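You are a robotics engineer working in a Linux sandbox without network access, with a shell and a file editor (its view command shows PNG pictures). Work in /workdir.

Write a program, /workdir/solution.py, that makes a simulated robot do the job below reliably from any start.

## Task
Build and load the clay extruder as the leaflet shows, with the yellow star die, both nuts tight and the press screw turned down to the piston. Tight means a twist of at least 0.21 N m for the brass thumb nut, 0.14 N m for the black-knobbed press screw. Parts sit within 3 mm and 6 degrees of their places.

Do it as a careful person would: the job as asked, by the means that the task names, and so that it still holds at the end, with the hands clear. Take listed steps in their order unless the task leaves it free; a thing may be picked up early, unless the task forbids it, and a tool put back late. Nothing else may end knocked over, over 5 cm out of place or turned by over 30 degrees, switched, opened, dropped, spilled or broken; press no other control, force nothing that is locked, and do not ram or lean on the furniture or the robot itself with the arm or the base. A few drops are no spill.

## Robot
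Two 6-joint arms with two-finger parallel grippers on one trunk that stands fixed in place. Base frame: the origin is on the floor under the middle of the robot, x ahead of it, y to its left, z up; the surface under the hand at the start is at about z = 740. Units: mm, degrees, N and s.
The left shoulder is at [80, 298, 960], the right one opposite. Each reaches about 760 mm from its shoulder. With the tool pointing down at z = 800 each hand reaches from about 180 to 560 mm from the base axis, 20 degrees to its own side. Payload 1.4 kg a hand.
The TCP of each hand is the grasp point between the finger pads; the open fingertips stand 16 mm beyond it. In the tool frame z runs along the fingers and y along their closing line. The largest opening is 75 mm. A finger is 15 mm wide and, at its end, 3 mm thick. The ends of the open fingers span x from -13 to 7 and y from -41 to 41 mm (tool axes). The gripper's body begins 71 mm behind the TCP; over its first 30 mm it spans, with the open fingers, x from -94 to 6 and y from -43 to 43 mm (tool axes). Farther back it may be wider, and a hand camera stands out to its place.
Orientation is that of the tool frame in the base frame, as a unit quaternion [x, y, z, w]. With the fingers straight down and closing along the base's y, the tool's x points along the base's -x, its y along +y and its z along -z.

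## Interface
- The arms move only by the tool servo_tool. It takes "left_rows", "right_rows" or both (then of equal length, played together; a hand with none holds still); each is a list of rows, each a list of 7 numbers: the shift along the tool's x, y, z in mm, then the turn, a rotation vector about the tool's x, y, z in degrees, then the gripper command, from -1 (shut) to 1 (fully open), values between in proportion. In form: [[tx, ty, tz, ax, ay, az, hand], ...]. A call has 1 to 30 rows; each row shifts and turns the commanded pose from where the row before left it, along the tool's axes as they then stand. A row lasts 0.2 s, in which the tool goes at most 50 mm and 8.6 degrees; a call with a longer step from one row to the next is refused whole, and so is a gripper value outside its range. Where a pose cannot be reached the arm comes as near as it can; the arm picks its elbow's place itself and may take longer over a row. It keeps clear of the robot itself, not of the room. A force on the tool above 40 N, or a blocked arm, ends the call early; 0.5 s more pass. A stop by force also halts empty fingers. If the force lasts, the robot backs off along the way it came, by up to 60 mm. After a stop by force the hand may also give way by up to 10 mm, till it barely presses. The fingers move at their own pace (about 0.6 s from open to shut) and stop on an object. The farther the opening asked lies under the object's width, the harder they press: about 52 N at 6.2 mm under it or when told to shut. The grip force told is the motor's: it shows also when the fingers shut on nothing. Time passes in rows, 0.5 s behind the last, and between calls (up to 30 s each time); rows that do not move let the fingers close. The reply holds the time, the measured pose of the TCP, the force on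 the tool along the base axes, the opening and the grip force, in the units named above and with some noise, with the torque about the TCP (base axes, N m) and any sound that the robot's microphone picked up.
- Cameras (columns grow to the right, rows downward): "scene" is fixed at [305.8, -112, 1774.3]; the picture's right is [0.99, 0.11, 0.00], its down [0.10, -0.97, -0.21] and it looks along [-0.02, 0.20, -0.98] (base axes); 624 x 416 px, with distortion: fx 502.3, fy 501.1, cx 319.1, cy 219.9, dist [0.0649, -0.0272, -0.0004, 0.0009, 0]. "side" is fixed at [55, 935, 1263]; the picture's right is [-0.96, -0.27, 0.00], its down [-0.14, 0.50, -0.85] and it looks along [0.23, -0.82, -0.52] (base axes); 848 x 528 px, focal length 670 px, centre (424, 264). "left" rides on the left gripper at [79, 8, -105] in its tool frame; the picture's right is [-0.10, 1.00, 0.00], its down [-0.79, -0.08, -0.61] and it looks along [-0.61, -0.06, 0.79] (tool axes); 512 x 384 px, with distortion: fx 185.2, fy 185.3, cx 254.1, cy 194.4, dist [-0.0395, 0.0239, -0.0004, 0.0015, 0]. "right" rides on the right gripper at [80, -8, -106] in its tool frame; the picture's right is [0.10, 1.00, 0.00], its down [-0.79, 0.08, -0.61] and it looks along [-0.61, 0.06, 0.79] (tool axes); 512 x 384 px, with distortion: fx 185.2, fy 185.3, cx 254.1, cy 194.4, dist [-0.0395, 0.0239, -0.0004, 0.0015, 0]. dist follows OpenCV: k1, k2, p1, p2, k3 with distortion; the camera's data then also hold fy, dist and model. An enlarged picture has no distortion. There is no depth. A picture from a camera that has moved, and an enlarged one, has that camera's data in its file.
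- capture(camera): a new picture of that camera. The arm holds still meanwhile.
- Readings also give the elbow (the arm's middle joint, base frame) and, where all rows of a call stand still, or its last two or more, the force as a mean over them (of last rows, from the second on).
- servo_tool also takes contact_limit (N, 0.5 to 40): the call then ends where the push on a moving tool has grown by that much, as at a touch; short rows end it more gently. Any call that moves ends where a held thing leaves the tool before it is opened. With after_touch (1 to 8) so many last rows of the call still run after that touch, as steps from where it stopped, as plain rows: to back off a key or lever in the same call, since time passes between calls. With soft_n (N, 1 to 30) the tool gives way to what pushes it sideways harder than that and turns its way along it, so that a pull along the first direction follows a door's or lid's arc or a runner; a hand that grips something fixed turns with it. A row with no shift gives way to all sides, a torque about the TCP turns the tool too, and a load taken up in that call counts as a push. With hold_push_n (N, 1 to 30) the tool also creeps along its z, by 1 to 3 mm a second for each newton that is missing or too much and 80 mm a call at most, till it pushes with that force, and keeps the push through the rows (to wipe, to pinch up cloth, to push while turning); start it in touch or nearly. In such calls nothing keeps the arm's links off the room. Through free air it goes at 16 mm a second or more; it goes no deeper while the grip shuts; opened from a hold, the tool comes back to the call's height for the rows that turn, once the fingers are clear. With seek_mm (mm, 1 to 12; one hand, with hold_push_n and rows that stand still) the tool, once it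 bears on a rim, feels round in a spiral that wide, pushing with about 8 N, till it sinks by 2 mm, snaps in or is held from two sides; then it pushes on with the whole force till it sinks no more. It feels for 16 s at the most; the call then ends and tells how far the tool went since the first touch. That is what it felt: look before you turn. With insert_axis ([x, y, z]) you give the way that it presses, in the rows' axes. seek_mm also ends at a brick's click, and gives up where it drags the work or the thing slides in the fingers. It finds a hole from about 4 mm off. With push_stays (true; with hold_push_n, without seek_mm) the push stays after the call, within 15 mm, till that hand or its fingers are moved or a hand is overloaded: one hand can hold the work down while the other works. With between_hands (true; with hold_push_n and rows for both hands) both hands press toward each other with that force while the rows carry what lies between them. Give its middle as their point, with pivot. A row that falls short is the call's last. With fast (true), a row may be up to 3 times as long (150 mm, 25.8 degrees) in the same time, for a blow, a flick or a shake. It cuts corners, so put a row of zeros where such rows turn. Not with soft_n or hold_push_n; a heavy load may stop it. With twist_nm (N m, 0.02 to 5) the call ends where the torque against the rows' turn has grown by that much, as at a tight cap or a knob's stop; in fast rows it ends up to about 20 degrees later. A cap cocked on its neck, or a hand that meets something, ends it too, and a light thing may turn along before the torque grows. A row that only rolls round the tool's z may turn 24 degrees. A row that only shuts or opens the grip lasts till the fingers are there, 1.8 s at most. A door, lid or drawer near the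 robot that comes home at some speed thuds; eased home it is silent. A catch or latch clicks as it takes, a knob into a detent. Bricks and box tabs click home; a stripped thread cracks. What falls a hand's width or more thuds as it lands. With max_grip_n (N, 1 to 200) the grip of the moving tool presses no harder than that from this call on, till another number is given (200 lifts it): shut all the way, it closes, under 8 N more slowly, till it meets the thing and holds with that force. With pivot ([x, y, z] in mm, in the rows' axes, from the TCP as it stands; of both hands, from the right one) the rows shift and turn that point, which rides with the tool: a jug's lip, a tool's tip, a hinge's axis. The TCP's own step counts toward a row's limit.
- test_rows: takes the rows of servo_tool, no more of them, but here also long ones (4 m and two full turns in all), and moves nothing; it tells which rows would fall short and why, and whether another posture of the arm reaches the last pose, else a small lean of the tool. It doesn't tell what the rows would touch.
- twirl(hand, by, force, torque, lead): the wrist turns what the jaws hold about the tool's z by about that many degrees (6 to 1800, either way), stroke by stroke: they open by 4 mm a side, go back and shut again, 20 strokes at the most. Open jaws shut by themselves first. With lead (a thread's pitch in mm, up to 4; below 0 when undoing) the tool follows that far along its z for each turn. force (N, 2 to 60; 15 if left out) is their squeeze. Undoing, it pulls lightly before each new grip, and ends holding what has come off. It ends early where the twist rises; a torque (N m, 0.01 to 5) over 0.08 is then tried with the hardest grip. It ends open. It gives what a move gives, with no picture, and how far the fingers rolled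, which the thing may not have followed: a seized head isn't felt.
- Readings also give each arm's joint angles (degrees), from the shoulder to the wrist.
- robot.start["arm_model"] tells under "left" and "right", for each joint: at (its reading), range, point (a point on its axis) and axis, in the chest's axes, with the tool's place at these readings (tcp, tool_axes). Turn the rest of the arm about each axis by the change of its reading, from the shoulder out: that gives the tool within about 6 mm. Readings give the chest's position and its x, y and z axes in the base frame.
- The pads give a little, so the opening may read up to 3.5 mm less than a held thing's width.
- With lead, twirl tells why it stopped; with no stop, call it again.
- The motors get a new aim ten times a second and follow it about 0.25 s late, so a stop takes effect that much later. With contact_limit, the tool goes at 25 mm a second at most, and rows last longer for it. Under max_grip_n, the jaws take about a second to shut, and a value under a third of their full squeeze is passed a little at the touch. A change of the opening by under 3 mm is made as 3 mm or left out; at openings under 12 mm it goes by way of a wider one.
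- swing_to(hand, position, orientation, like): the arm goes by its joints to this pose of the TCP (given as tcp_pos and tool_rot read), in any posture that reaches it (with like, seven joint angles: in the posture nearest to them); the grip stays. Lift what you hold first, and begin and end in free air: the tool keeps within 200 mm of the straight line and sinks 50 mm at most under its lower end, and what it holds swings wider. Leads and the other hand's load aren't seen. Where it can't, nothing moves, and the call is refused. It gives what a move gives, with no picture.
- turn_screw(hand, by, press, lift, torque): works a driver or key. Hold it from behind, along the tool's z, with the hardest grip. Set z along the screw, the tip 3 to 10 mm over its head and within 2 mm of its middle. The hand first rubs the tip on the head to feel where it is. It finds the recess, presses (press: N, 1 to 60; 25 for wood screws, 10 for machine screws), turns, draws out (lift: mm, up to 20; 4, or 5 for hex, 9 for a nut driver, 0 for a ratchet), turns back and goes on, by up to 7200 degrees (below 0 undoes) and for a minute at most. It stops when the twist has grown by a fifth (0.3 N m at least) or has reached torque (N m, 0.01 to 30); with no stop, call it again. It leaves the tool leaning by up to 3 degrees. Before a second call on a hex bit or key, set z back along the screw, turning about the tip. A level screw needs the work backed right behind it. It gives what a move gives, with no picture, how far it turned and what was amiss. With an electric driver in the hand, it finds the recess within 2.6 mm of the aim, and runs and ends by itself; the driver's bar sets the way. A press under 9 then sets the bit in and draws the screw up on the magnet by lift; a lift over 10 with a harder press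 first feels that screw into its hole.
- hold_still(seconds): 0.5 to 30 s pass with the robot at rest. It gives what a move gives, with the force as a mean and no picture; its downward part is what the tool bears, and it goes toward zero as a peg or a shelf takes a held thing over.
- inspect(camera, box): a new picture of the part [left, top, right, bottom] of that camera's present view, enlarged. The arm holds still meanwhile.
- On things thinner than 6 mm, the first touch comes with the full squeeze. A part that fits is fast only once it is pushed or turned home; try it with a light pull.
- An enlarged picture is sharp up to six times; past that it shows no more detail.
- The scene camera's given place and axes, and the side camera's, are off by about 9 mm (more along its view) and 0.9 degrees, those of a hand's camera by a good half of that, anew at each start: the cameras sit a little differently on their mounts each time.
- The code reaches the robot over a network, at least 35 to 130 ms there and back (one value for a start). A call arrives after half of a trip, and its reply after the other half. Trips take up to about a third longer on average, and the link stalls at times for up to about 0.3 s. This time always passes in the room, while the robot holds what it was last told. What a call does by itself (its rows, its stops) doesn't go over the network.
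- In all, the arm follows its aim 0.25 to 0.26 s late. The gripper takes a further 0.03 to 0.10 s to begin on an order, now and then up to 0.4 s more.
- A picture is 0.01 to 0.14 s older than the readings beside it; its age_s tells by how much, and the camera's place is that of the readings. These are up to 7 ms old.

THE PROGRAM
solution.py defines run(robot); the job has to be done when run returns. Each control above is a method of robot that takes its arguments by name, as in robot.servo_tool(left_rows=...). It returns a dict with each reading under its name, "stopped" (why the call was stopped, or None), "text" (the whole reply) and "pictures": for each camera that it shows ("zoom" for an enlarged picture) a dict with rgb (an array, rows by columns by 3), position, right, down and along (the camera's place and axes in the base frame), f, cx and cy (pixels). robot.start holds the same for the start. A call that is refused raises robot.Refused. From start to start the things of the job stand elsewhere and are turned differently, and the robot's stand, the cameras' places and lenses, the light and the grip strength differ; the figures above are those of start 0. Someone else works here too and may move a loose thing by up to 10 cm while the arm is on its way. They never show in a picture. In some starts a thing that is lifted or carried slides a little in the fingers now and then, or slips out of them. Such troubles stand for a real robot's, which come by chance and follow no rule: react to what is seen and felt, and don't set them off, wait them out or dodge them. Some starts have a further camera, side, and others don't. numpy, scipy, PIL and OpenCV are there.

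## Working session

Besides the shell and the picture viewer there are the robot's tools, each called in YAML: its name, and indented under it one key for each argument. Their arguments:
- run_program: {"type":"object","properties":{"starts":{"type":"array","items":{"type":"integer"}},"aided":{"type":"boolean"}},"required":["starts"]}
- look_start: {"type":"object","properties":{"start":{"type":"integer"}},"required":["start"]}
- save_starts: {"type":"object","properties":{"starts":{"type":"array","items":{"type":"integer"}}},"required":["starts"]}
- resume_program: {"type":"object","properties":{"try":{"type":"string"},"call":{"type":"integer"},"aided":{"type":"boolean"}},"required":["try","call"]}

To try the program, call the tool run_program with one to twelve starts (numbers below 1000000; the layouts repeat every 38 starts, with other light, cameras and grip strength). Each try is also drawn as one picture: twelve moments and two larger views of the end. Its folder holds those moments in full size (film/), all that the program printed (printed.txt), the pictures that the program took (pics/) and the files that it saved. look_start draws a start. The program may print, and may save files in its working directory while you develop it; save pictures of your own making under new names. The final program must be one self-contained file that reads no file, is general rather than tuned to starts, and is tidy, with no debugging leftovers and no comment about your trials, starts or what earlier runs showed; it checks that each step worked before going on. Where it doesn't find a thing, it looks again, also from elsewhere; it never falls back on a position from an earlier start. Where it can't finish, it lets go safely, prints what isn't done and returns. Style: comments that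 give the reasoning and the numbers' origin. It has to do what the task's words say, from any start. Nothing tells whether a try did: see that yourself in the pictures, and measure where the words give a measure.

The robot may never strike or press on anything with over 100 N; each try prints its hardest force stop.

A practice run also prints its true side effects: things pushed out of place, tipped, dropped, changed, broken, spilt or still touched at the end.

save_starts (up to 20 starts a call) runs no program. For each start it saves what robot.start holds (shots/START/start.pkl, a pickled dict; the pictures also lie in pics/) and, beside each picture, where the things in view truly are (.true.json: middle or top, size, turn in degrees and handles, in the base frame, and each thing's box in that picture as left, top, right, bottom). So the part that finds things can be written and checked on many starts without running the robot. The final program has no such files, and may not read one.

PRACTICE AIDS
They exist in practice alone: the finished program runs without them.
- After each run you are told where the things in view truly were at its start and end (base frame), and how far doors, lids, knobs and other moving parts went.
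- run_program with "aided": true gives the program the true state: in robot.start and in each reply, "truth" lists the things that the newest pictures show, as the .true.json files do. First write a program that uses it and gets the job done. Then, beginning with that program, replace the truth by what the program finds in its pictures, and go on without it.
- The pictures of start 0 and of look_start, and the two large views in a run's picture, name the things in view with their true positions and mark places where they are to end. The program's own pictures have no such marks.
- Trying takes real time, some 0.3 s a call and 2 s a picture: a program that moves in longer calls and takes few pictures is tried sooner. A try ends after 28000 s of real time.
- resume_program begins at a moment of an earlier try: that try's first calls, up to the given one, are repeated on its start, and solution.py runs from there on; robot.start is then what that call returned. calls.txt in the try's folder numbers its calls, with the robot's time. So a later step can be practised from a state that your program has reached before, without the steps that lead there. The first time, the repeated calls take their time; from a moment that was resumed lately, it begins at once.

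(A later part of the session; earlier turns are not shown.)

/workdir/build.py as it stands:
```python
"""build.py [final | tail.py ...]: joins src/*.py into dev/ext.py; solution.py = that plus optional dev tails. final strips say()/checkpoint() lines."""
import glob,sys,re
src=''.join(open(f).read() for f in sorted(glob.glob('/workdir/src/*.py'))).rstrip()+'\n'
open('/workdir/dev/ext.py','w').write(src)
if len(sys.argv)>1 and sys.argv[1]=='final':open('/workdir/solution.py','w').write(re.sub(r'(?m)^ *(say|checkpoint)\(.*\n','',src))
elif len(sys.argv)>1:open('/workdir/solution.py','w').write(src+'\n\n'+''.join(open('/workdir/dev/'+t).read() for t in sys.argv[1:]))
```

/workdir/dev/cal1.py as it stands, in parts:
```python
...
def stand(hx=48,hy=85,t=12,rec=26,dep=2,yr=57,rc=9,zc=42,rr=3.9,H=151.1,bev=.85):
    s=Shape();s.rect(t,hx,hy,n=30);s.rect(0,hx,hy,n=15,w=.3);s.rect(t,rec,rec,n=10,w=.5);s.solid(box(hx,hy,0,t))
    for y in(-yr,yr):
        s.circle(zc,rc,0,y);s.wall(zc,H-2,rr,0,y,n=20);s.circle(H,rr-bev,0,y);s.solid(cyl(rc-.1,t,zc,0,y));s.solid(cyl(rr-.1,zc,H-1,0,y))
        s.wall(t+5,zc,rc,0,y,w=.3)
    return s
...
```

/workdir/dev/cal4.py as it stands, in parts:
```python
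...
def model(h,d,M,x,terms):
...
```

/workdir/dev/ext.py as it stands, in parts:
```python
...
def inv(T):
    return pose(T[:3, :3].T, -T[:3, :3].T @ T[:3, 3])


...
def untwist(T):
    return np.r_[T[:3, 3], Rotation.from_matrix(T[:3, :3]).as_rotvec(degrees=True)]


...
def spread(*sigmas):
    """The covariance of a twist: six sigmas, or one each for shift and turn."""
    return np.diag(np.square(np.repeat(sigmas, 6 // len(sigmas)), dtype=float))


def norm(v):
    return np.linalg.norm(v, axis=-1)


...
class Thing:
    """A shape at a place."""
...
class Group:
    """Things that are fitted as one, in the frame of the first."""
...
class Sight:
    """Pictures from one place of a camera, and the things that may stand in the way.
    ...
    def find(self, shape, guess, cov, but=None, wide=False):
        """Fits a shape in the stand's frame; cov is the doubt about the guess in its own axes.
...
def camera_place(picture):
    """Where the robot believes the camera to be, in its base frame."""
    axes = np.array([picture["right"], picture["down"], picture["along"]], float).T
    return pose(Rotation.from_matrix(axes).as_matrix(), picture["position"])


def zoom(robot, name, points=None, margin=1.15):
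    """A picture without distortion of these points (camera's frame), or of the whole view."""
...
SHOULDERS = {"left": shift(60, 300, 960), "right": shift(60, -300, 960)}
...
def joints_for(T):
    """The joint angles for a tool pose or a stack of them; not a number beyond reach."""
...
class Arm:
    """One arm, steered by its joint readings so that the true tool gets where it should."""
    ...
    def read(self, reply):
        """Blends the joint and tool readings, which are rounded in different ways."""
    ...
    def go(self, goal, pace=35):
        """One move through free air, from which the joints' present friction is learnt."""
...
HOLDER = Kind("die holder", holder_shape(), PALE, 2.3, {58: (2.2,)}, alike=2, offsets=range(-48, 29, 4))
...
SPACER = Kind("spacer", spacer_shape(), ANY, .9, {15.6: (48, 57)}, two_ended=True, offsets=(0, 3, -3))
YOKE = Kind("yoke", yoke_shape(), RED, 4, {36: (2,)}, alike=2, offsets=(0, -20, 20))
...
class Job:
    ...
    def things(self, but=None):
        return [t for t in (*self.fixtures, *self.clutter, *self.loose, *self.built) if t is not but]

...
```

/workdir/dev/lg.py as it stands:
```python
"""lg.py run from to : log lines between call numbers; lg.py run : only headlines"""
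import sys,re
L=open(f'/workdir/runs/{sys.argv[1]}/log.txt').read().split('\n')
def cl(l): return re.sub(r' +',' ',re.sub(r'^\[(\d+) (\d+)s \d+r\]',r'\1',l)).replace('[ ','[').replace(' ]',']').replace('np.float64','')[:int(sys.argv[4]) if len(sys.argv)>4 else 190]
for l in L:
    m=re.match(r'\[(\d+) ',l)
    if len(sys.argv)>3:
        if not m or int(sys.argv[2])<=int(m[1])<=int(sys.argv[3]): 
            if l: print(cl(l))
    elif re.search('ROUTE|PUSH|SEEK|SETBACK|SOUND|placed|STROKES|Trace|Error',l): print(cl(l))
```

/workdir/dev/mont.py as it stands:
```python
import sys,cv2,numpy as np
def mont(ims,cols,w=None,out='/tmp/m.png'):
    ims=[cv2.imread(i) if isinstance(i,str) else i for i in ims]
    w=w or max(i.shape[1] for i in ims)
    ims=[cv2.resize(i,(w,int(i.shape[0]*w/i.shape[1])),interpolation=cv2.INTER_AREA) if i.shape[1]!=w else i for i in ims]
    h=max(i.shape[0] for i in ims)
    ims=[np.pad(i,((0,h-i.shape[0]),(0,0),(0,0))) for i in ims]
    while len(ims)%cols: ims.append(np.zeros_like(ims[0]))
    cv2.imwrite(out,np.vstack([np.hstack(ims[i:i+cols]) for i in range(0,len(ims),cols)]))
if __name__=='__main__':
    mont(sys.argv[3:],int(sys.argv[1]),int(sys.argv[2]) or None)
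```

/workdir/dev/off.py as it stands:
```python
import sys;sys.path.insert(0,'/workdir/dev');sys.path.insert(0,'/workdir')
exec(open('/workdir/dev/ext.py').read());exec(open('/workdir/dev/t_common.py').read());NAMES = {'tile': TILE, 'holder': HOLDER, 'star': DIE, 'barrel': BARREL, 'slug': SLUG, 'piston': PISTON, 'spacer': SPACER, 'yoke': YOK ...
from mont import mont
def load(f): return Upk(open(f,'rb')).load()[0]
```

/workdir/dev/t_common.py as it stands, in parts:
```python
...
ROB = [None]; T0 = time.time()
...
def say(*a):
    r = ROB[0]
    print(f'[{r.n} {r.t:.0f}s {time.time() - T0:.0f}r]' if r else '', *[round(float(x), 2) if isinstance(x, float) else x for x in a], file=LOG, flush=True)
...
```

```bash
cd /workdir; python3 dev/mont.py 2 1000 runs/040_start44/fits/0231_61_other.jpg runs/040_start44/fits/0231_62_other.jpg runs/040_start44/fits/0231_63_stand.jpg runs/040_start44/fits/0231_64_die.jpg; grep -h "  stand " runs/040_start6/log.txt | sed 's/ \+/ /g' | sed -n '1,40p' | cut -c1-90; cat src/20_shapes.py | sed -n 150,258p
```

```text
[83 120s 130r] stand 0.77 547.9 [ 1.55 -1.13 0.95 -0.11 0.01 0.07]
[94 133s 145r] stand 0.73 361.2 [ 0.61 -0.7 -0.07 -0.11 -0.04 0.11]
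[105 145s 168r] stand 0.72 320.4 [ 0.84 -0.97 1.23 -0.1 -0.02 -0.04]
[135 185s 212r] stand 0.25 181.0 [18.04 -6.89 0.4 -0.05 -0.12 -6.73]
[138 190s 218r] stand 0.73 273.1 [-0.41 -0.18 0.7 0.04 0.11 0.07]
[247 355s 547r] stand 0.72 207.0 [-0.11 -1.48 0.16 0.04 0.48 -0.38]
[274 390s 625r] stand 0.68 200.3 [-0.12 -0.67 0.55 0.03 0.06 -0.26]
[298 432s 658r] stand 0.72 788.8 [ 0.8 -1.24 2.47 -0.27 0.13 -0.38]
[307 442s 670r] stand 0.68 675.3 [-1.26 -0.69 0.69 -0.22 0.16 -0.49]
[318 455s 691r] stand 0.7 408.2 [-1.07 0.7 0.02 -0.1 -0.11 -0.51]
[337 486s 721r] stand 0.09 476.2 [-0.95 1.9 -0.45 -0.03 -0.02 -0.31]
[340 491s 726r] stand 0.64 654.8 [-15.28 6.4 -10.08 0.56 1.16 -0.6 ]
[350 504s 743r] stand 0.53 445.9 [-0.23 -0.53 -5.48 0.55 0.88 -0.47]
[393 560s 915r] stand 0.57 592.2 [ 8.86 -5.53 4.52 -0.19 -0.49 -0.39]
[453 629s 1001r] stand 0.65 519.4 [-1.67 -0.65 1.15 0.11 0.33 -0.3 ]
[462 639s 1013r] stand 0.69 553.7 [-1.92 -0.05 -0.57 0.15 -0.09 -0.28]
[475 653s 1044r] stand 0.71 460.0 [-2.12 -0.95 0.17 0.16 -0.19 -0.42]
[543 737s 1119r] stand 0.72 535.2 [ 0.96 -1.78 2.04 -0. 0.05 -0.28]
[552 746s 1129r] stand 0.69 551.0 [-0.67 0.9 1.06 0.19 0.13 -0.24]
[563 758s 1144r] stand 0.55 487.4 [-2.21 -0.28 -0.15 0.02 -0.22 -0.37]
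[582 789s 1169r] stand 0.72 534.2 [-0.39 -1.19 1.7 -0.05 0.09 -0.25]
[588 793s 1175r] stand 0.69 535.0 [-1.19 0.56 0.5 0.14 0.14 -0.3 ]
[599 804s 1195r] stand 0.67 455.0 [-1.56 -1.19 0.66 0.18 0.15 -0.41]
[619 834s 1224r] stand 0.7 551.8 [-1.41 -0.4 0.59 0.05 0.23 -0.3 ]
[636 856s 1275r] stand 0.66 374.6 [-2.02 -0.48 0.49 0.09 0.01 -0.42]
[655 885s 1307r] stand 0.7 276.0 [ 0.9 -1.43 1.88 0.02 0.09 -0.54]
[673 907s 1368r] stand 0.61 270.8 [-1.76 -0.38 0.47 0.03 0.21 -0.82]
    def __init__(self, *things):
        self.members = [(thing.shape, inv(things[0].place) @ thing.place) for thing in things]
        self.middle, self.reach = things[0].shape.middle, things[0].shape.reach

    def edges(self, eye):
        rows = [(shape.edges(apply(inv(at), eye)), at) for shape, at in self.members]
        return np.vstack([np.c_[apply(at, e[:, :3]), e[:, 3:6] @ at[:3, :3].T, e[:, 6]] for e, at in rows])

    def hides(self, points, eye):
        return np.any([shape.hides(apply(inv(at), points), apply(inv(at), eye)) for shape, at in self.members], 0)


# All sizes below were measured by fitting these models to enlarged pictures.
TABLE = -12                     # the board is 12 thick
BOARD = Box(150, 380, TABLE, 0, x=-45)
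BLOCK = Box(30, 30, 0, 30, x=45, y=-200)
RODS, ROD_TOP, ROD_NECK = (57, -57), 151.1, 134.3     # a rod is thinner above its neck


def stand_shape():
    posts = [Cylinder(r, z0, z1, y=y) for y in RODS for r, z0, z1 in ((8.9, 12, 42), (3.8, 42, 151))]
    s = Shape(Box(48, 85, 0, 12), *posts)
    s.rectangle(48, 85, 12).rectangle(48, 85, 0, weight=.3).rectangle(26, 26, 12, weight=.5)
    for y in RODS:
        s.circle(9, 42, y=y).wall(9, 17, 42, y=y, weight=.3)
        s.wall(3.9, 42, 137, y=y).wall(3.9, 137, 149, y=y).circle(3.05, ROD_TOP, y=y, weight=.5)
    return s


def bench_shape():
    """The board with its wooden block, and the stand where it is at the start."""
    stand = stand_shape()
    s = Shape(BLOCK, *stand.solids)
    s.fixed, s.walls = stand.fixed, stand.walls
    s.rectangle(150, 380, 0, x=-45, weight=.7)
    return s.rectangle(30, 30, 30, 45, -200, weight=.5).circle(6.45, 30, 45, -200)


def tile_shape():
    s = Shape(Box(24.9, 24.9, .9, 11.1), Box(24.1, 24.1, 0, 12))      # its edges are rounded
    for half, z in ((24.1, 0), (24.9, .9), (24.9, 11.1), (24.1, 12)):
        s.rectangle(half, half, z, weight=.7)
    return s


def holder_shape():
    s = Shape(Box(72, 29, 0, 12), holes=(Cylinder(23.7, 8, 12), Cylinder(15, 0, 8)))
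    s.rectangle(72, 29, 12).rectangle(72, 29, 0, weight=.4)
    s.circle(23.7, 12).circle(23.7, 8, weight=.4).circle(15, 8).circle(15, 0, weight=.4)
    for x in RODS:
        s.circle(4.7, 12, x).circle(4.7, 0, x)
    return s


def puck_shape(radius, height, inset, rise):
    """A cylinder whose rims are chamfered by inset and rise."""
    s = Shape(Cylinder(radius, rise, height - rise), Cylinder(radius - inset, 0, rise),
              Cylinder(radius - inset, height - rise, height))
    for face, rim in ((0, rise), (height, height - rise)):
        s.circle(radius - inset, face, weight=.7).circle(radius, rim, weight=.7)
    return s.wall(radius, rise, height - rise)


def barrel_shape():
    s = Shape(Cylinder(27.5, 0, 60), holes=(Cylinder(20, 9, 60), Cylinder(23.7, 0, 9)))
    s.circle(27.5, 60).circle(20, 60).wall(27.5, 9, 60).circle(27.8, 8.1).circle(27.8, 2.1)
    return s.circle(27.5, 0, weight=.4).circle(23.7, 0)


def spacer_shape():
    s = Shape(Cylinder(7.8, 0, 74)).wall(7.8, 0, 74)
    return s.circle(7.8, 74).circle(4.3, 74).circle(7.8, 0).circle(4.3, 0)


def yoke_shape():
    s = Shape(Box(72, 18, 0, 10), Cylinder(12.7, 10, 15))
    s.rectangle(72, 18, 10).rectangle(72, 18, 0, weight=.4)
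    s.circle(12.7, 15).circle(12.7, 10, weight=.5).circle(6.3, 15).circle(6.3, 0)
    for x in RODS:
        s.circle(4.55, 10, x).circle(4.55, 0, x)
    return s


def nut_shape():
    s = Shape(Cylinder(14.5, 5, 15), Cylinder(7.5, 0, 5)).wall(14.5, 5, 15).wall(7.5, 0, 5)
    s.circle(14.5, 15).circle(14.5, 5, weight=.6).circle(4.25, 15)
    return s.circle(7.5, 0).circle(7.5, 5).circle(4.7, 0)


def screw_shape():
    s = Shape(Cylinder(20.5, 57.7, 72), Cylinder(5, 0, 53), Cylinder(11, 53, 57.7))
    s.wall(5.4, 2, 52).circle(3.7, 0, weight=.3).circle(9, 53.2, weight=.3).wall(22.3, 57.7, 69.5)
    a = np.arange(60) * np.pi / 30
    out, along = np.c_[np.cos(a), np.sin(a), 0 * a], np.c_[-np.sin(a), np.cos(a), 0 * a]
    for z in 3.3 + 4 * np.arange(12):       # the thread's crests
        s.curve(5.5 * out[::6] + (0, 0, z), along[::6], .7)
    for z, radius, face in ((72, 18.7, 1), (69.5, 21.7, 1), (57.7, 21.7, -1)):      # the six-lobed knob
        s.rim((radius + 1.3 * np.cos(6 * a))[:, None] * out + (0, 0, z), face)
    return s


STAND, BENCH = stand_shape(), bench_shape()
GROUND = Thing(Shape(BOARD, Box(900, 900, TABLE - 50, TABLE)))
# The leaflet is an A3 card that leans back by 30 degrees; its origin is the middle of its foot.
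LEAFLET = Shape(Box(152, 210, -6, 0, x=152)).rectangle(152, 210, 0, x=152)
LEAFLET_LEAN = Ry(-60.3)
# The slab that the arms stand on, in the robot's base frame.
PLATFORM = Shape(Box(121, 435, 790, 862, x=40))
```

View /tmp/m.png

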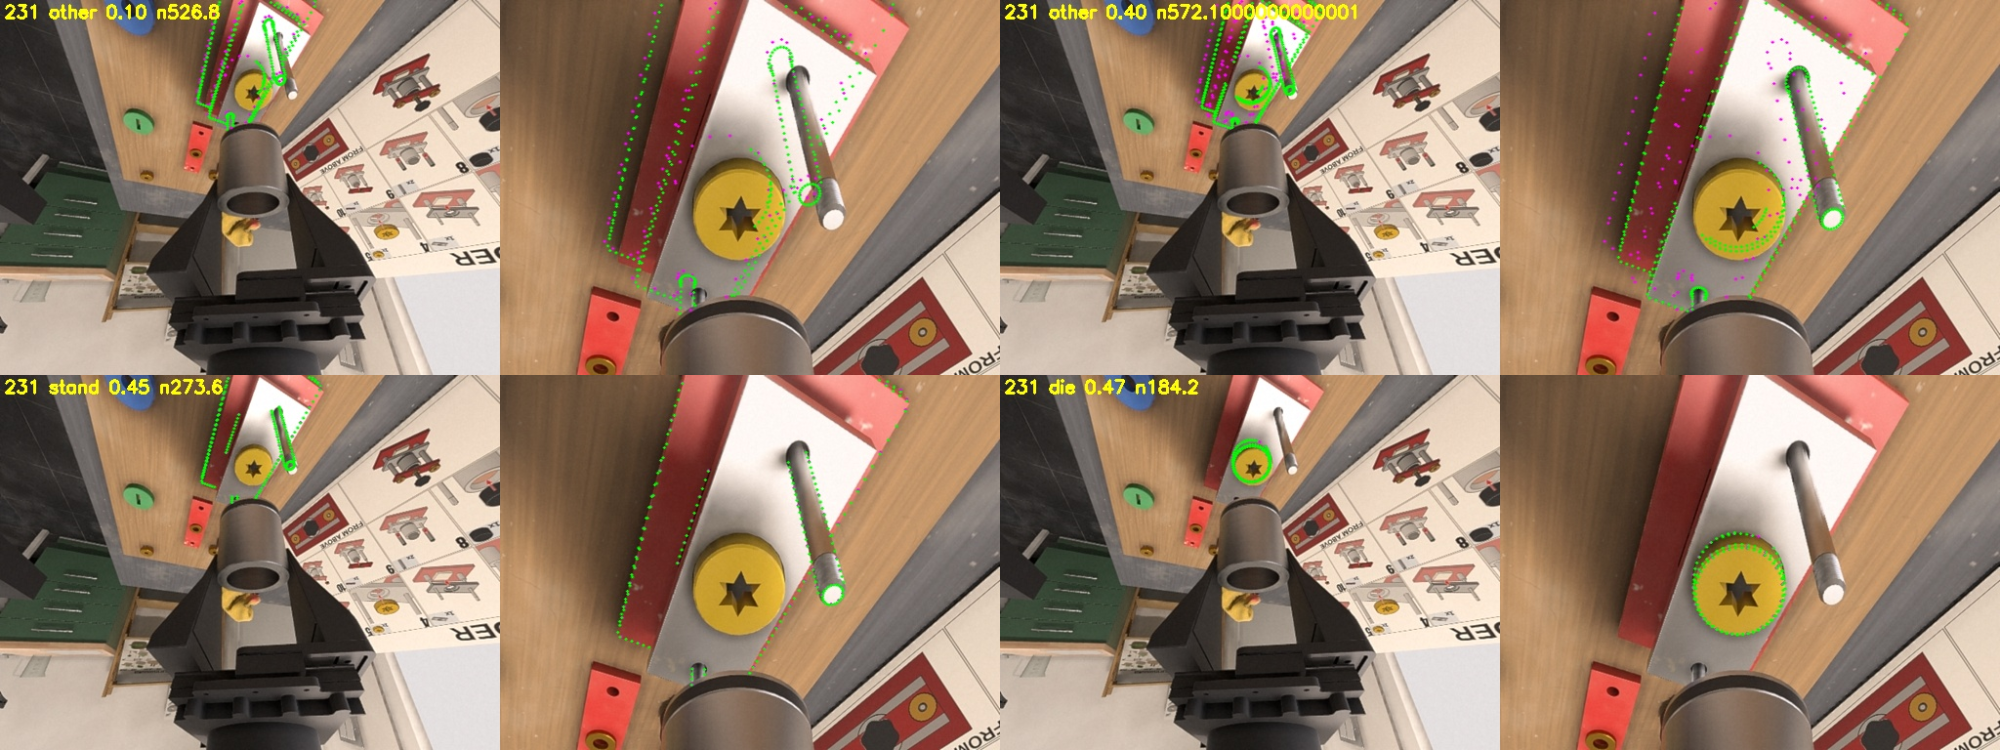

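```bash
cd /workdir; for d in runs/036_start6 runs/040_start44 runs/040_start43 runs/040_start45 runs/040_start52; do echo $d; grep -h "  stand " $d/log.txt | sed 's/ \+/ /g; s/\[ /[/; s/[0-9]*s [0-9]*r\]//' | awk '{x=$5; gsub(/\[/,"",x); if (x>2.6||x<-3.5||$6>3||$6<-3||$7>3||$7<-3||$3<.5) print}' | cut -c1-90; done; ls runs/040_start44/pics | wc -l; ls runs/040_start44/*.pkl; cat dev/t_x.py; python3 dev/lg.py 040_start43 110 240 150 | grep -v "change\|SURVEY" | awk 'NR<30'
```

```text
runs/036_start6
[93  stand 0.73 367.2 [-0.08 -0.69 -0.5 0.1 -0.04 -0.05]
[105  stand 0.73 333.5 [-0.13 -0.73 0.25 0.15 0.03 -0.12]
[141  stand 0.69 200.0 [4.25 -2.21 1.3 -0.22 0.1 -0.22]
[230  stand 0.3 632.3 [21.79 -11.52 6.47 -0.19 -0.7 -0.22]
[233  stand 0.71 588.3 [-0.43 -0.65 0.97 0.15 0.33 -0.26]
[276  stand 0.7 549.3 [3.04 -0.82 1.64 -0.06 -0.08 -0.14]
[396  stand 0.69 310.6 [3.13 -2.23 1.84 -0. -0.21 -0.29]
runs/040_start44
[137  stand 0.74 211.0 [-0.99 0.93 -2.72 0.35 0.87 0.05]
[184  stand 0.69 827.9 [3.45 0.61 0.43 0.48 -0.3 0.4 ]
[231  stand 0.4 572.1 [10.34 -3.75 5.65 -0.05 -0.48 0.13]
[275  stand 0.72 564.2 [-0.31 -0.22 0.07 0.14 -0.03 0.17]
[289  stand 0.72 463.0 [-0.38 0.69 -0.15 0.16 -0.1 0.18]
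[333  stand 0.62 227.0 [-0.64 0.38 -0.29 0.17 0.04 -0.05]
[340  stand 0.69 371.6 [-0.47 1.57 -0.38 0.16 0. 0.28]
[352  stand 0.69 358.3 [-0.86 1.25 -0.4 0.1 -0.03 0.31]
[389  stand 0.7 388.9 [-0.06 -0.78 -0.82 0.03 0.12 -0.08]
[469  stand 0.61 310.4 [-0.62 -0.99 0.04 0.08 0.05 -0.35]
runs/040_start43
[81  stand 0.73 546.2 [-1.16 -0.29 -0.44 0.07 0.14 -0.13]
[91  stand 0.7 374.7 [-0.63 -0.5 -0.14 0.16 0.11 -0.13]
[125  stand 0.76 35.8 [-0.3 -0.57 0.62 0.03 0.17 -0.18]
runs/040_start45
[257  stand 0.71 552.3 [-0.7 -1.8 0.18 -0.09 0.14 -0.32]
[269  stand 0.73 462.4 [-0.78 -0.85 -0.2 0.04 0.05 -0.23]
[290  stand 0.59 175.0 [-0.11 0.28 -0.81 0.02 0.05 -0.2 ]
[299  stand 0.67 328.8 [-0.48 -0.02 -0.84 -0.07 0.1 0.01]
[310  stand 0.68 296.6 [-0.79 -0.54 -0.68 -0.09 0.08 0.03]
[331  stand 0.69 554.5 [-0.86 -1.59 0.21 -0.06 0.14 -0.13]
[340  stand 0.69 526.7 [-0.68 -0.67 -0.16 -0.07 0.18 0.04]
[349  stand 0.69 394.9 [-1. -1.91 0.12 0.01 0.16 -0.29]
[368  stand 0.73 548.3 [-0.6 -1.16 0.11 0.05 0.16 -0.14]
[378  stand 0.72 543.4 [-0.72 -0.62 0.02 0.01 0.19 0.01]
[398  stand 0.64 392.1 [-0.95 -1.36 0.08 0.15 -0.02 -0.1 ]
[433  stand 0.61 263.1 [-0.33 0.51 0.43 0.09 0.18 -0.28]
[500  stand 0.71 832.9 [-1.09 0.14 0.23 0.09 0.41 -0.17]
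[517  stand 0.67 608.1 [-1.5 -0.7 0.78 0.01 0.34 -0.08]
[680  stand 0.75 675.7 [-2.86 0.64 0.11 -0.24 0.42 0.14]
[697  stand 0.76 523.1 [-1.62 0.08 0.86 -0.24 0.28 -0.08]
[918  stand 0.72 505.8 [-1.8 2.52 -0.61 0.02 0.46 0. ]
[924  stand 0.73 505.8 [-0.5 2.97 -0.16 -0.02 0.41 0.09]
[939  stand 0.67 398.2 [-0.98 3.33 -0.25 -0.02 0.39 0.13]
runs/040_start52
[89  stand 0.66 376.9 [-0.27 -1.12 0.53 -0.01 -0.13 -0.25]
[122  stand 0.68 475.6 [-0.47 -1.07 0.39 -0.06 0.03 -0.17]
[252  stand 0.68 837.3 [-0.15 0.66 -0.8 0.07 -0.08 0.04]
[290  stand 0.69 600.4 [-0.63 0.43 -0.01 0.15 0.21 0.01]
[298  stand 0.67 556.0 [-0.48 0.13 -0.13 0.17 -0.05 0.07]
[326  stand 0.56 195.0 [-0.44 -0.39 -0.07 0.21 0.01 -0.31]
[332  stand 0.63 401.8 [-0.2 1.24 -0.23 0.17 0.04 0.28]
[341  stand 0.64 369.7 [-0.17 0.89 0.19 0.2 0.03 0.24]
[362  stand 0.69 441.8 [-0.34 -0.49 0.56 0.03 0.2 0.11]
[368  stand 0.63 528.6 [-0.63 0.64 -0.12 0.08 0.18 0.04]
[403  stand 0.67 551.7 [-1.3 -0.61 -0.62 0.07 0.24 -0.12]
[422  stand 0.6 390.8 [-0.34 0.47 0.31 0.02 0.03 -0.07]
[442  stand 0.67 352.4 [-0.78 -0.81 -0.29 -0.03 0.29 -0.45]
[458  stand 0.61 278.0 [-0.42 -0.94 0.42 -0.07 0.26 -0.56]
[478  stand 0.57 341.6 [-0.72 1.54 0.03 0.36 0.26 -0.29]
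[487  stand 0.58 313.6 [-1.2 -0.5 0.1 0.24 0.04 -0.5 ]
[518  stand 0.63 258.4 [-0.13 1.06 1.6 0.21 0.11 0.32]
[665  stand 0.7 734.9 [-0.02 0.8 0.66 0.25 0.17 0.15]
[678  stand 0.66 354.6 [-1.02 0.48 1.03 0.29 0.17 -0.09]
[854  stand 0.7 541.0 [-1.06 -0.23 0.51 0.19 0.14 -0.41]
[864  stand 0.71 512.0 [-0.98 -0.21 0.49 0.17 0.19 -0.39]
[881  stand 0.65 449.0 [-1.14 -0.36 0.89 0.26 0.12 -0.39]
352
runs/040_start44/ck_110.pkl
runs/040_start44/ck_168.pkl
runs/040_start44/ck_213.pkl
runs/040_start44/ck_292.pkl
runs/040_start44/ck_353.pkl
runs/040_start44/ck_390.pkl
runs/040_start44/ck_433.pkl
runs/040_start44/ck_472.pkl
runs/040_start44/ck_64.pkl
runs/040_start44/sv_123.pkl
runs/040_start44/sv_15.pkl
runs/040_start44/sv_253.pkl
runs/040_start44/sv_317.pkl
runs/040_start44/sv_523.pkl

_lift = Job.lift
def lift(self, arm, rise):
    if arm.name != 'left' or not arm.held: return _lift(self, arm, rise)
    def rep(tag):
        d = untwist(inv(links(arm.q)[6]) @ links(arm.command)[6])
        say(tag, 'trail', arm.trail, norm(d[:3]), norm(d[3:]), 'z', arm.tool[2, 3] - t0[2, 3], np.array(arm.reply['ft_force']))
    q0, t0 = arm.q.copy(), arm.tool
    for name, force, up, rows, calls in (('soft', 4, 12, 8, 1), ('more', 5, 12, 8, 1), ('shift only', 0, 60, 8, 1), ('steps', 4.5, 12, 12, 6), ('slow', 4.5, 12, 24, 1), ('quick', 4, 12, 3, 1), ('high', 4.5, 50, 12, 1)):
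        base = arm.command.copy()
        full = arm.bend(q0, (0, 0, force), arm.held.middle) + arm.rough_joints(shift(z=up + 8) @ t0) - arm.rough_joints(t0)
        cs = np.array([base + full * k / rows for k in range(1, rows + 1)])
        try:
            for part in np.array_split(cs, calls):
                arm.send(list(part)); rep(name)
            arm.send([arm.command] * 6); rep(name + ' still')
        except Setback as e:
            k = int(re.search(r'row (\d+)', str(e))[1]); d = untwist(inv(links(arm.q)[6]) @ links(part[min(k, len(part)) - 1])[6])
            say('STOP', name, e, norm(d[:3]), norm(d[3:])); rep('after')
        for _ in range(3):
            try: arm.send(list(np.linspace(arm.command, q0, 9)[1:])); break
            except Setback as e: say('STOP down', e)
        rep('   down')
    raise KeyboardInterrupt
Job.lift = lift
_run2 = run
def run(robot):
    try: _run2(robot)
    except KeyboardInterrupt: pass
LAST = 9
110 CHECKPOINT white tile
112 ROUTE die holder left 9.25 58 [30.09 0. 18.49 0. 37.5 0.] [0.58 30.53 61.17] True
114 measure die holder 0.78 257.6 [0.96 -2.63 0.81] 0.34
115 settled 0 [-0.15 0.52 0.43 -0. -0.09 -0.]
117 settled 0 [-0.14 -0.38 -0.97 -0.17 0.33 -0.12]
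118 gripped 58 57.8 [-0.41 0.34 0.91 -0.36 -0.05 -0.13]
123 hand 57.8 0.8 0.81 [-0.48 0.98 -0.41 -0.06 0.39 -0.21] choice 0 [0.8, 0.81] foot [-0.25 0.97 -0.49]
125 stand 0.76 35.8 [-0.3 -0.57 0.62 0.03 0.17 -0.18]
128 stand 0.69 336.4 [0.09 0.31 -0.04 0.14 0.14 -0.15]
129 seat [0.09 0.31 -0.04 0.14 0.14 -0.15] off [0. 0.]
131 settled 2 [0.7 -0.1 -1.75 0.58 0.24 0.1]
132 press [0. 0. -6.5] [0 0 0] foot [0.52 0. -2.15] turn [0.73 -0.02 0.1] [0.1 0.7 -1.1]
133 press [-2.5 -0. -1.] [-0.3 0. -2.5] foot [-0.51 -0.75 -9.12] turn [-0.05 -0.54 -0.27] [2.4 -1.7 -2.7]
134 press [0. 0. -6.5] [0 0 0] foot [0.07 0.17 -2.75] turn [0.1 -0.12 -0.35] [-1.1 0.1 -1.5]
135 press [-1.5 -0.1 -1.] [-0.3 0. -2.5] foot [-0.24 -0.41 -3.52] turn [0.05 -0.11 -0.24] [-0.2 -0.2 -2.1]
136 lower 114.78 [0. 0.] [0.86 0.07 116.96] [-0.5 -0.1 -1.7]
137 lower 100.96 [0. 0.] [0.25 0.02 102.94] [0. 0.1 -2.]
138 lower 86.94 [0. 0.] [0.81 -0.17 90.24] [0. 0.4 -0.7]
139 lower 74.24 [0. 0.] [1.36 -0.62 76.2] [2. -0.8 -1.7]
140 lower 60.2 [0. 0.] [-0.63 -0.07 61.75] [0.9 -0.2 -1.5]
141 lower 45.75 [0. 0.] [0.77 -0.28 48.46] [-2.2 0.3 -0.9]
142 lower 42.0 [0. 0.] [-0.5 0. 48.4] [-2.4 1.7 2.4]
143 press [0. 0. -6.5] [0 0 0] foot [0.62 -0.05 -0.05] turn [0.59 -0.07 -0.05] [-0.7 0.4 -0.4]
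144 press [-1.5 0.03 -1.] [-0.3 0. -2.5] foot [1.15 -1.11 0.58] turn [0.82 0.36 0.01] [3.1 -0.4 -0.8]
145 press [-1.5 0.67 -1.] [-0.8 0. -2.5] foot [0.99 0.16 0.49] turn [0.9 0.49 -0.18] [2.6 -0.6 -0.5]
146 press [-1.5 -0.1 -1.] [-1.3 0. -2.5] foot [0.72 -0.99 0.84] turn [0.57 0.36 -0.04] [4.5 -0.9 -0.5]
147 press [-1.5 0.59 -1.] [-1.8 0. -2.5] foot [0.29 0.87 0.97] turn [0.65 0.25 -0.22] [3.3 -1.6 0.6]
148 press [1.88 0.28 -1.] [1.74 0. -2.5] foot [0.78 -1.53 0.09] turn [0.62 -0.57 -0.] [-6.2 1.8 0.5]
149 press [1.88 1.72 -1.] [2.25 0. -2.5] foot [0.37 -0.75 0.09] turn [1. -0.3 0.49] [0.3 1.7 0.3]
```

```bash
cd /workdir; cat > dev/t_x.py <<'E'

_look = Arm.look
def look(self, hiders, *regions):
    s = _look(self, hiders, *regions)
    r = ROB[0].last
    say('LOOK q', self.q, 'cmd', self.command, 'trail', self.trail, 'lag', self.lag.mean(0), 'read', self.reply['joint angles'], 'now', r.get(self.name + '_joint angles'), 'tcp', self.reply['tcp_pos'], r.get(self.name + '_tcp_pos'), 'f', self.reply['ft_force'])
    return s
Arm.look = look
_fs = Job.find_seat
def fs(self, arm, step):
    out = _fs(self, arm, step)
    say('MODEL', arm.model.values.reshape(5, 6), np.sqrt(np.diag(arm.model.cov)).reshape(5, 6), [r[0].round() for r in arm.model.records])
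    say(ROB[0].last['text'])
    raise KeyboardInterrupt
Job.find_seat = fs
_run2 = run
def run(robot):
    try: _run2(robot)
    except KeyboardInterrupt: pass
E
python3 build.py t_common.py t_run.py t_x.py; echo /workdir/runs/040_start44/ck_213.pkl > dev/resume.txt
```

```text
(no output)
```

resume_program:
  try: "040_start44"
  call: 213

```text
start 44: the program ran to its end; ended at 337 s after 27 calls; force stops 0; side effects: ex barrel is still touched; picture: runs/041_start44/film.png
truly, at the start (base frame, mm): white catch tile middle [393.0, 155.0, 758.0], turned -90.0 degrees; silver die holder middle [398.0, 290.0, 758.0], turned -90.0 degrees; yellow star die middle [364.0, -161.0, 758.0], turned 172.0 degrees; aluminium barrel middle [509.0, 237.0, 782.0], turned 134.0 degrees; terracotta clay slug middle [470.0, 486.0, 760.0], turned -173.0 degrees; black piston middle [418.0, 407.0, 764.0], turned -117.0 degrees; steel spacer tube middle [588.0, 230.0, 789.0], turned -90.0 degrees; steel spacer tube middle [588.0, 300.0, 789.0], turned -90.0 degrees; red yoke middle [493.0, -121.0, 759.0], turned -89.0 degrees; brass thumb nut middle [397.0, -255.0, 759.0], turned -17.0 degrees; brass thumb nut middle [551.0, -189.0, 759.0], turned 10.0 degrees; black-knobbed press screw middle [570.0, -80.0, 767.0], turned -25.0 degrees; green strip die middle [388.0, -85.0, 758.0], turned -90.0 degrees; blue coil die middle [388.0, 75.0, 758.0], turned -90.0 degrees; extruder parts board middle [488.0, 70.0, 761.0], turned -90.0 degrees; red extruder stand middle [533.0, 70.0, 827.0], turned -90.0 degrees
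truly, at the end (base frame, mm): white catch tile middle [533.0, 71.0, 767.0], turned -90.0 degrees; silver die holder middle [533.0, 71.0, 800.0], turned -90.0 degrees; yellow star die middle [533.0, 71.0, 808.0], turned -129.0 degrees; aluminium barrel middle [522.0, 73.0, 923.0], turned 89.0 degrees; terracotta clay slug middle [470.0, 486.0, 760.0], turned -173.0 degrees; black piston middle [418.0, 407.0, 764.0], turned -117.0 degrees; steel spacer tube middle [588.0, 230.0, 789.0], turned -90.0 degrees; steel spacer tube middle [588.0, 300.0, 789.0], turned -90.0 degrees; red yoke middle [493.0, -121.0, 759.0], turned -89.0 degrees; brass thumb nut middle [397.0, -255.0, 759.0], turned -17.0 degrees; brass thumb nut middle [551.0, -189.0, 759.0], turned 10.0 degrees; black-knobbed press screw middle [573.0, -75.0, 767.0], turned 21.0 degrees; red extruder stand middle [533.0, 71.0, 827.0], turned -90.0 degrees; extruder parts board middle [488.0, 70.0, 761.0], turned -90.0 degrees; blue coil die middle [388.0, 75.0, 758.0], turned -90.0 degrees; green strip die middle [388.0, -85.0, 758.0], turned -90.0 degrees
Setback with the barrel: the stand is not where it was.
```

```bash
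cd /workdir; grep -v change runs/041_start44/log.txt | sed 's/ \+/ /g; s/array//g' | cut -c1-420 | head -60
```

```text
[214 298s 331r] TEXT left joints allow a turn about the tool's z of: [120.0, -120.0]
[215 298s 331r] TEXT 1.00 times; it has an f, cx and cy of its own
[215 298s 332r] ROUTE barrel left 1.5 55 [ -3.83 0. 51.92 0. -22.5 0. ] [ -2.39 2.47 105.51] True
[217 303s 335r] LOOK q [ -7.92 28.2 9.29 -65.62 -3.33 -6.79] cmd [ -8.1 29.15 8.99 -66.49 -3.78 -7.34] trail [ 0.18 -0.95 0.3 0.88 0.45 0.56] lag [ 0.05 0.07 -0.29 -0.08 -0.15 -0.08] read [7.9, 28.2, 0.0, 99.3, 24.4, 86.7, -6.8] now None tcp [505.5, 233.5, 858.6] None f [-2.5, 1.4, -0.2]
[217 303s 336r] measure barrel 0.73 184.4 [ 0.8 -0.52 -0.65] 0.05
[218 305s 337r] settled 0 [-0.57 -0.46 -1.42 -0.06 0.15 0.12]
[221 309s 340r] settled 0 [ 0.44 -0.85 -0.31 -0.02 0.01 -0.17]
[222 310s 344r] gripped 55 54.0 [-0.37 -0.79 0.49 0.08 0.01 0.15]
[227 320s 359r] LOOK q [-25.33 49.67 -61.23 -16.92 -12.95 -32.62] cmd [-25.3 50.27 -61.24 -16.74 -13.47 -32.95] trail [-0.04 -0.6 0.01 -0.17 0.51 0.33] lag [ 0. 0.17 -0.14 -0.21 -0.24 -0.01] read [25.4, 49.7, 0.0, 28.8, 73.1, 77.0, -32.6] now None tcp [534.6, 59.7, 1008.9] None f [-6.5, 2.1, -4.6]
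[227 320s 359r] hand 54.0 0.76 0.76 [ 0.21 0.23 0.06 -0.22 0.25 0.12] choice 0 [0.76, 0.76] foot [ 0.43 0.45 -0.01]
[229 320s 360r] LOOK q [-25.33 49.67 -61.23 -16.92 -12.95 -32.62] cmd [-25.3 50.27 -61.24 -16.74 -13.47 -32.95] trail [-0.04 -0.6 0.01 -0.17 0.51 0.33] lag [ 0. 0.17 -0.14 -0.21 -0.24 -0.01] read [25.4, 49.7, 0.0, 28.8, 73.1, 77.0, -32.6] now None tcp [534.6, 59.7, 1008.9] None f [-6.5, 2.1, -4.6]
[229 320s 360r] stand 0.08 544.8 [-0.72 0.35 -1.11 0.27 -0.13 -0.26]
[232 324s 367r] LOOK q [-27.98 34.48 -33.81 -23.49 17.21 33.59] cmd [-28.12 32.86 -32.56 -25.18 17.74 33.79] trail [ 0.14 1.62 -1.26 1.68 -0.53 -0.2 ] lag [ 0.03 0.09 0.21 -0.34 -0.21 -0.07] read [28.0, 34.5, 0.0, 56.2, 66.5, 107.2, 33.6] now None tcp [491.2, 100.3, 999.3] None f [5.3, -2.6, -0.8]
[232 324s 368r] stand 0.38 679.8 [-19.75 8.72 -6.91 0.14 0.66 -0.14]
[232 324s 368r] SETBACK the stand is not where it was
[234 328s 373r] LOOK q [-25.25 50.75 -59.52 -17.89 -13.21 -33.02] cmd [-25.09 51.11 -60.94 -16.54 -14.02 -33.29] trail [-0.16 -0.36 1.42 -1.35 0.81 0.27] lag [-0. -0.02 -0.07 0.01 -0.23 0. ] read [25.2, 50.8, 0.0, 30.5, 72.1, 76.8, -33.0] now None tcp [535.6, 59.5, 991.4] None f [-0.1, -0.1, -1.9]
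[234 328s 373r] hand 53.6 0.77 0.77 [ 0.23 0.23 0.04 -0.18 0.16 0.1 ] choice 0 [0.77, 0.77] foot [-0.06 -0.04 0. ]
[236 328s 375r] LOOK q [-25.25 50.75 -59.52 -17.89 -13.21 -33.02] cmd [-25.09 51.11 -60.94 -16.54 -14.02 -33.29] trail [-0.16 -0.36 1.42 -1.35 0.81 0.27] lag [-0. -0.02 -0.07 0.01 -0.23 0. ] read [25.2, 50.8, 0.0, 30.5, 72.1, 76.8, -33.0] now None tcp [535.6, 59.5, 991.4] None f [-0.1, -0.1, -1.9]
[236 328s 375r] stand 0.31 592.6 [13.35 -6.06 3.04 -0.25 -0.33 -0.52]
[239 333s 383r] LOOK q [-27.86 33.99 -32.63 -24.43 17. 33.18] cmd [-28.09 32.7 -32.13 -25.23 17.77 33.72] trail [ 0.23 1.29 -0.51 0.8 -0.76 -0.54] lag [-0.02 0.08 0.02 0.21 -0.13 0.08] read [27.9, 34.0, 0.0, 57.4, 65.6, 107.0, 33.2] now None tcp [491.2, 101.1, 997.8] None f [4.9, -2.5, 0.6]
[239 333s 383r] stand 0.47 607.7 [-2.14 0.81 -2.02 0.21 0.15 -0.01]
[240 337s 388r] seat [-2.2 0.5 -2.01 0.14 0.16 0.02] off [0.38 0.51]
[240 337s 388r] MODEL [[ 0.5 0.62 0.16 6.26 -0.02 0.66]
 [ 0. 0.04 0. 0.28 0.45 0. ]
 [ 0.44 0.09 0.04 0.04 0.22 0.19]
 [23.17 3.07 -5.57 0.27 -1.27 0.12]
 [-1.87 -5.27 -2.56 0.18 0.16 0.12]] [[1.09 0.33 0.34 0.24 0.08 0.58]
 [0.01 0.02 0.03 0.11 0.25 0.1 ]
 [0.1 0.04 0.04 0.06 0.09 0.08]
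 [1.05 1.03 1.57 0.12 0.19 1.08]
 [1.38 0.73 0.96 0.08 0.35 0.46]] [([ 9., 40., -35., -14., -19., -28.]), ([-42., -1., 49., -93., 21., 63.]), ([-44., 16., -23., -29., 25., -78.]), ([ -3., -7., 14., -56., -1., -67.]), ([-31., -9., 1., -28., -25., 42.]), ([ -4., 2., -15., -22., -26., 60.]), ([-54., 24., -12., -18., 25., 43.]), ([-44., 6., -6., -15., 30., 61.])]
[240 337s 388r] time_s: 337.2
left_tcp_pos: [540.4, 56.7, 985.1]
left_tool_rot: [0.492, 0.832, -0.096, 0.238]
left_ft_force: [-0.2, -1.0, -2.2]
left_ft_torque: [0.0, -0.11, 0.03]
left_grip_width: 53.6
left_grasp_force: 55.1
left_joint angles: [25.3, 52.0, 0.0, 29.9, 71.3, 76.8, -32.8]
left_elbow: [266.1, 203.0, 1122.9]
right_tcp_pos: [77.2, -531.9, 1007.8]
right_tool_rot: [0.674, 0.735, -0.049, 0.048]
right_ft_force: [-0.3, -0.4, -0.6]
right_ft_torque: [0.03, 0.0, 0.0]
right_grip_width: 74.9
right_grasp_force: 0.1
right_joint angles: [-85.5, -5.9, 0.0, 103.0, 75.0, 90.3, -0.4]
right_elbow: [59.0, -293.0, 1223.0]
left joints allow a turn about the tool's z of: [80.0, -10.0]
chest position: [0.0, -0.0, 960.0]
chest axes: [[1.0, 0.0, 0.0], [0.0, 1.0, 0.0], [0.0, 0.0, 1.0]]
```

```bash
cd /workdir; ls runs/041_start44/pics | tail -24 | tr '\n' ' '; python3 - <<'E'
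import json,glob
for f in sorted(glob.glob('/workdir/runs/041_start44/pics/*zoom*.json'))[-12:]:
    d=json.load(open(f)); print(f[-16:], {k:d[k] for k in ('position','along','age_s') if k in d})
E
tail -30 runs/041_start44/calls.txt | tr '\n' ';'
```

```text
247_zoom.json 247_zoom.png 249_zoom.json 249_zoom.png 260_zoom.json 260_zoom.png 261_zoom.json 261_zoom.png 262_zoom.json 262_zoom.png 265_zoom.json 265_zoom.png 266_zoom.json 266_zoom.png 268_zoom.json 268_zoom.png 269_zoom.json 269_zoom.png 270_zoom.json 270_zoom.png 272_zoom.json 272_zoom.png 273_zoom.json 273_zoom.png cs/247_zoom.json {'position': [580.0, -156.5, 1753.4], 'along': [-0.1874, 0.2229, -0.9567], 'age_s': 0.033}
cs/249_zoom.json {'position': [391.4, 272.4, 914.7], 'along': [0.8623, -0.2986, -0.4091], 'age_s': 0.043}
cs/260_zoom.json {'position': [477.5, 165.5, 1059.8], 'along': [0.4459, -0.8159, -0.3682], 'age_s': 0.024}
cs/261_zoom.json {'position': [481.1, 163.7, 1058.0], 'along': [0.4527, -0.8193, -0.3521], 'age_s': 0.045}
cs/262_zoom.json {'position': [481.3, 163.7, 1058.1], 'along': [0.4529, -0.8194, -0.3515], 'age_s': 0.029}
cs/265_zoom.json {'position': [372.1, 87.2, 1056.0], 'along': [0.9094, 0.0927, -0.4055], 'age_s': 0.019}
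cs/266_zoom.json {'position': [372.1, 87.2, 1056.1], 'along': [0.9095, 0.0925, -0.4052], 'age_s': 0.026}
cs/268_zoom.json {'position': [478.2, 166.3, 1044.1], 'along': [0.4249, -0.8117, -0.4008], 'age_s': 0.026}
cs/269_zoom.json {'position': [478.0, 166.8, 1042.9], 'along': [0.4231, -0.8105, -0.4052], 'age_s': 0.048}
cs/270_zoom.json {'position': [478.7, 166.5, 1044.5], 'along': [0.4258, -0.8118, -0.3997], 'age_s': 0.021}
cs/272_zoom.json {'position': [370.9, 89.4, 1053.4], 'along': [0.9081, 0.0884, -0.4095], 'age_s': 0.018}
cs/273_zoom.json {'position': [370.8, 89.5, 1053.2], 'along': [0.9078, 0.0885, -0.4101], 'age_s': 0.025}
211 289.4 s servo_tool;212 290.8 s servo_tool;213 292.0 s servo_tool;214 298.3 s servo_tool;215 298.4 s inspect;216 303.2 s servo_tool;217 303.3 s inspect;218 305.3 s servo_tool;219 306.5 s servo_tool;220 307.7 s servo_tool;221 309.0 s servo_tool;222 310.5 s servo_tool;223 312.3 s servo_tool;224 313.7 s servo_tool;225 315.2 s servo_tool;226 319.5 s servo_tool;227 319.6 s inspect;228 320.0 s inspect;229 320.2 s inspect;230 324.4 s servo_tool;231 324.5 s inspect;232 324.6 s inspect;233 328.2 s servo_tool;234 328.3 s inspect;235 328.7 s inspect;236 328.9 s inspect;237 333.1 s servo_tool;238 333.2 s inspect;239 333.4 s inspect;240 337.2 s servo_tool;
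```

```bash
cd /workdir; python3 - <<'E'
exec(open('/workdir/dev/off.py').read())
import json,glob
job=load('/workdir/runs/040_start44/ck_213.pkl'); job=job[0] if isinstance(job,tuple) else job
arm=job.arms[0]
for n,q in ((260,[-25.33,49.67,-61.23,-16.92,-12.95,-32.62]),(261,[-25.33,49.67,-61.23,-16.92,-12.95,-32.62]),(265,[-27.98,34.48,-33.81,-23.49,17.21,33.59]),(268,[-25.25,50.75,-59.52,-17.89,-13.21,-33.02]),(272,[-27.86,33.99,-32.63,-24.43,17.,33.18]),(249,[-7.92,28.2,9.29,-65.62,-3.33,-6.79])):
    C=camera_place(json.load(open(f'/workdir/runs/041_start44/pics/{n}_zoom.json')))
    print(n, joints_for(inv(SHOULDERS['left'])@C@inv(arm.model.given_mount))-q)
for d in sorted(glob.glob('/workdir/runs/040_*')):
    F=sorted(glob.glob(d+'/pics/*zoom.json'),key=lambda f:int(f.split('/')[-1].split('_')[0])); P=[(int(f.split('/')[-1].split('_')[0]),camera_place(json.load(open(f)))) for f in F]
    D=np.array([[norm(t[:3]),norm(t[3:])] for (i,a),(j,b) in zip(P,P[1:]) if j==i+1 and a[2,3]<1400 for t in [untwist(inv(a)@b)]])
    print(d[-7:],len(D),np.percentile(D[:,0],[50,90,97,100]),np.percentile(D[:,1],[50,90,97,100]))
E
```

```text
260 [-0.07  0.91 -1.59  0.27  0.01  0.04]
261 [-0.09  0.46 -0.35 -1.75  0.02  0.02]
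265 [ 0.    0.18 -0.45  0.06  0.03 -0.05]
268 [-0.06  0.25  0.02  0.14  0.02  0.03]
272 [ 0.02  0.12 -0.07  0.16  0.05 -0.07]
249 [-0.04  0.09 -0.11  0.1   0.05 -0.  ]
start38 63 [0.   0.22 0.54 0.55] [0.01 0.05 0.1  0.2 ]
start40 64 [0.1  0.22 0.36 0.73] [0.01 0.04 0.06 0.07]
start43 24 [0.05 0.3  0.42 0.51] [0.01 0.04 0.07 0.07]
start44 51 [0.1  0.71 1.11 8.41] [0.01 0.08 0.25 1.64]
start45 66 [0.05 0.26 0.4  0.65] [0.01 0.03 0.05 0.08]
start46 64 [0.   0.25 0.37 0.52] [0.01 0.04 0.08 0.12]
start49 62 [0.   0.29 0.62 0.84] [0.01 0.03 0.07 0.12]
start50 64 [0.1  0.32 0.48 1.17] [0.01 0.06 0.08 0.16]
start51 61 [0.   0.14 0.33 0.6 ] [0.01 0.03 0.04 0.04]
start52 65 [0.1  0.2  0.37 0.57] [0.01 0.03 0.04 0.06]
start53 64 [0.   0.21 0.61 0.95] [0.01 0.04 0.07 0.1 ]
_start6 58 [0.1  0.63 3.82 7.  ] [0.01 0.11 0.55 1.39]
```

```bash
cd /workdir; cat > dev/t_x.py <<'E'

def probe(self, arm, tag, n=8):
    for k in range(n):
        held = [Thing(arm.held.shape, arm.tool @ arm.held.place)] if arm.held else []
        s = arm.look([*self.things(), *held], None)
        rigid = [self.stand, *(part for part in self.built[1:] if part.kind in (HOLDER, SPACER, YOKE))]
        r = Sight(s.views, s.camera, spread(4, 2.5), [h for h in s.hiders if h not in rigid])
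        f = r.find(Group(*rigid), self.stand.place, spread(.1, .01), wide=True)
        cam = self.stand.place @ inv(f.pose) @ s.camera
        say(tag, k, 'trail', arm.trail, 'score', f.score, 'camera off', untwist(inv(s.camera) @ cam))
        arm.read(arm.robot.hold_still(seconds=.5))
_ch = Job.check_hand
def ch(self, arm, *a):
    q = arm.q.copy(); say('Q', q)
    probe(self, arm, 'top')
    arm.go(np.array([-27.98,34.48,-33.81,-23.49,17.21,33.59]), pace=28); probe(self, arm, 'back', 6)
    arm.go(q, pace=12); probe(self, arm, 'slow top', 4)
    raise KeyboardInterrupt
Job.check_hand = ch
_run2 = run
def run(robot):
    try: _run2(robot)
    except KeyboardInterrupt: pass
E
python3 build.py t_common.py t_run.py t_x.py
```

```text
(no output)
```

resume_program:
  try: "040_start44"
  call: 213

```text
start 44: the program ran to its end; ended at 358 s after 57 calls; force stops 0; side effects: ex barrel is still touched; picture: runs/042_start44/film.png
truly, at the start (base frame, mm): white catch tile middle [393.0, 155.0, 758.0], turned -90.0 degrees; silver die holder middle [398.0, 290.0, 758.0], turned -90.0 degrees; yellow star die middle [364.0, -161.0, 758.0], turned 172.0 degrees; aluminium barrel middle [509.0, 237.0, 782.0], turned 134.0 degrees; terracotta clay slug middle [470.0, 486.0, 760.0], turned -173.0 degrees; black piston middle [418.0, 407.0, 764.0], turned -117.0 degrees; steel spacer tube middle [588.0, 230.0, 789.0], turned -90.0 degrees; steel spacer tube middle [588.0, 300.0, 789.0], turned -90.0 degrees; red yoke middle [493.0, -121.0, 759.0], turned -89.0 degrees; brass thumb nut middle [397.0, -255.0, 759.0], turned -17.0 degrees; brass thumb nut middle [551.0, -189.0, 759.0], turned 10.0 degrees; black-knobbed press screw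 middle [570.0, -80.0, 767.0], turned -25.0 degrees; green strip die middle [388.0, -85.0, 758.0], turned -90.0 degrees; blue coil die middle [388.0, 75.0, 758.0], turned -90.0 degrees; extruder parts board middle [488.0, 70.0, 761.0], turned -90.0 degrees; red extruder stand middle [533.0, 70.0, 827.0], turned -90.0 degrees
truly, at the end (base frame, mm): white catch tile middle [533.0, 71.0, 767.0], turned -90.0 degrees; silver die holder middle [533.0, 71.0, 800.0], turned -90.0 degrees; yellow star die middle [533.0, 71.0, 808.0], turned -129.0 degrees; aluminium barrel middle [525.0, 67.0, 940.0], turned 89.0 degrees; terracotta clay slug middle [470.0, 486.0, 760.0], turned -173.0 degrees; black piston middle [418.0, 407.0, 764.0], turned -117.0 degrees; steel spacer tube middle [588.0, 230.0, 789.0], turned -90.0 degrees; steel spacer tube middle [588.0, 300.0, 789.0], turned -90.0 degrees; red yoke middle [493.0, -121.0, 759.0], turned -89.0 degrees; brass thumb nut middle [397.0, -255.0, 759.0], turned -17.0 degrees; brass thumb nut middle [551.0, -189.0, 759.0], turned 10.0 degrees; black-knobbed press screw middle [573.0, -75.0, 767.0], turned 21.0 degrees; red extruder stand middle [533.0, 71.0, 827.0], turned -90.0 degrees; extruder parts board middle [488.0, 70.0, 761.0], turned -90.0 degrees; blue coil die middle [388.0, 75.0, 758.0], turned -90.0 degrees; green strip die middle [388.0, -85.0, 758.0], turned -90.0 degrees
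```

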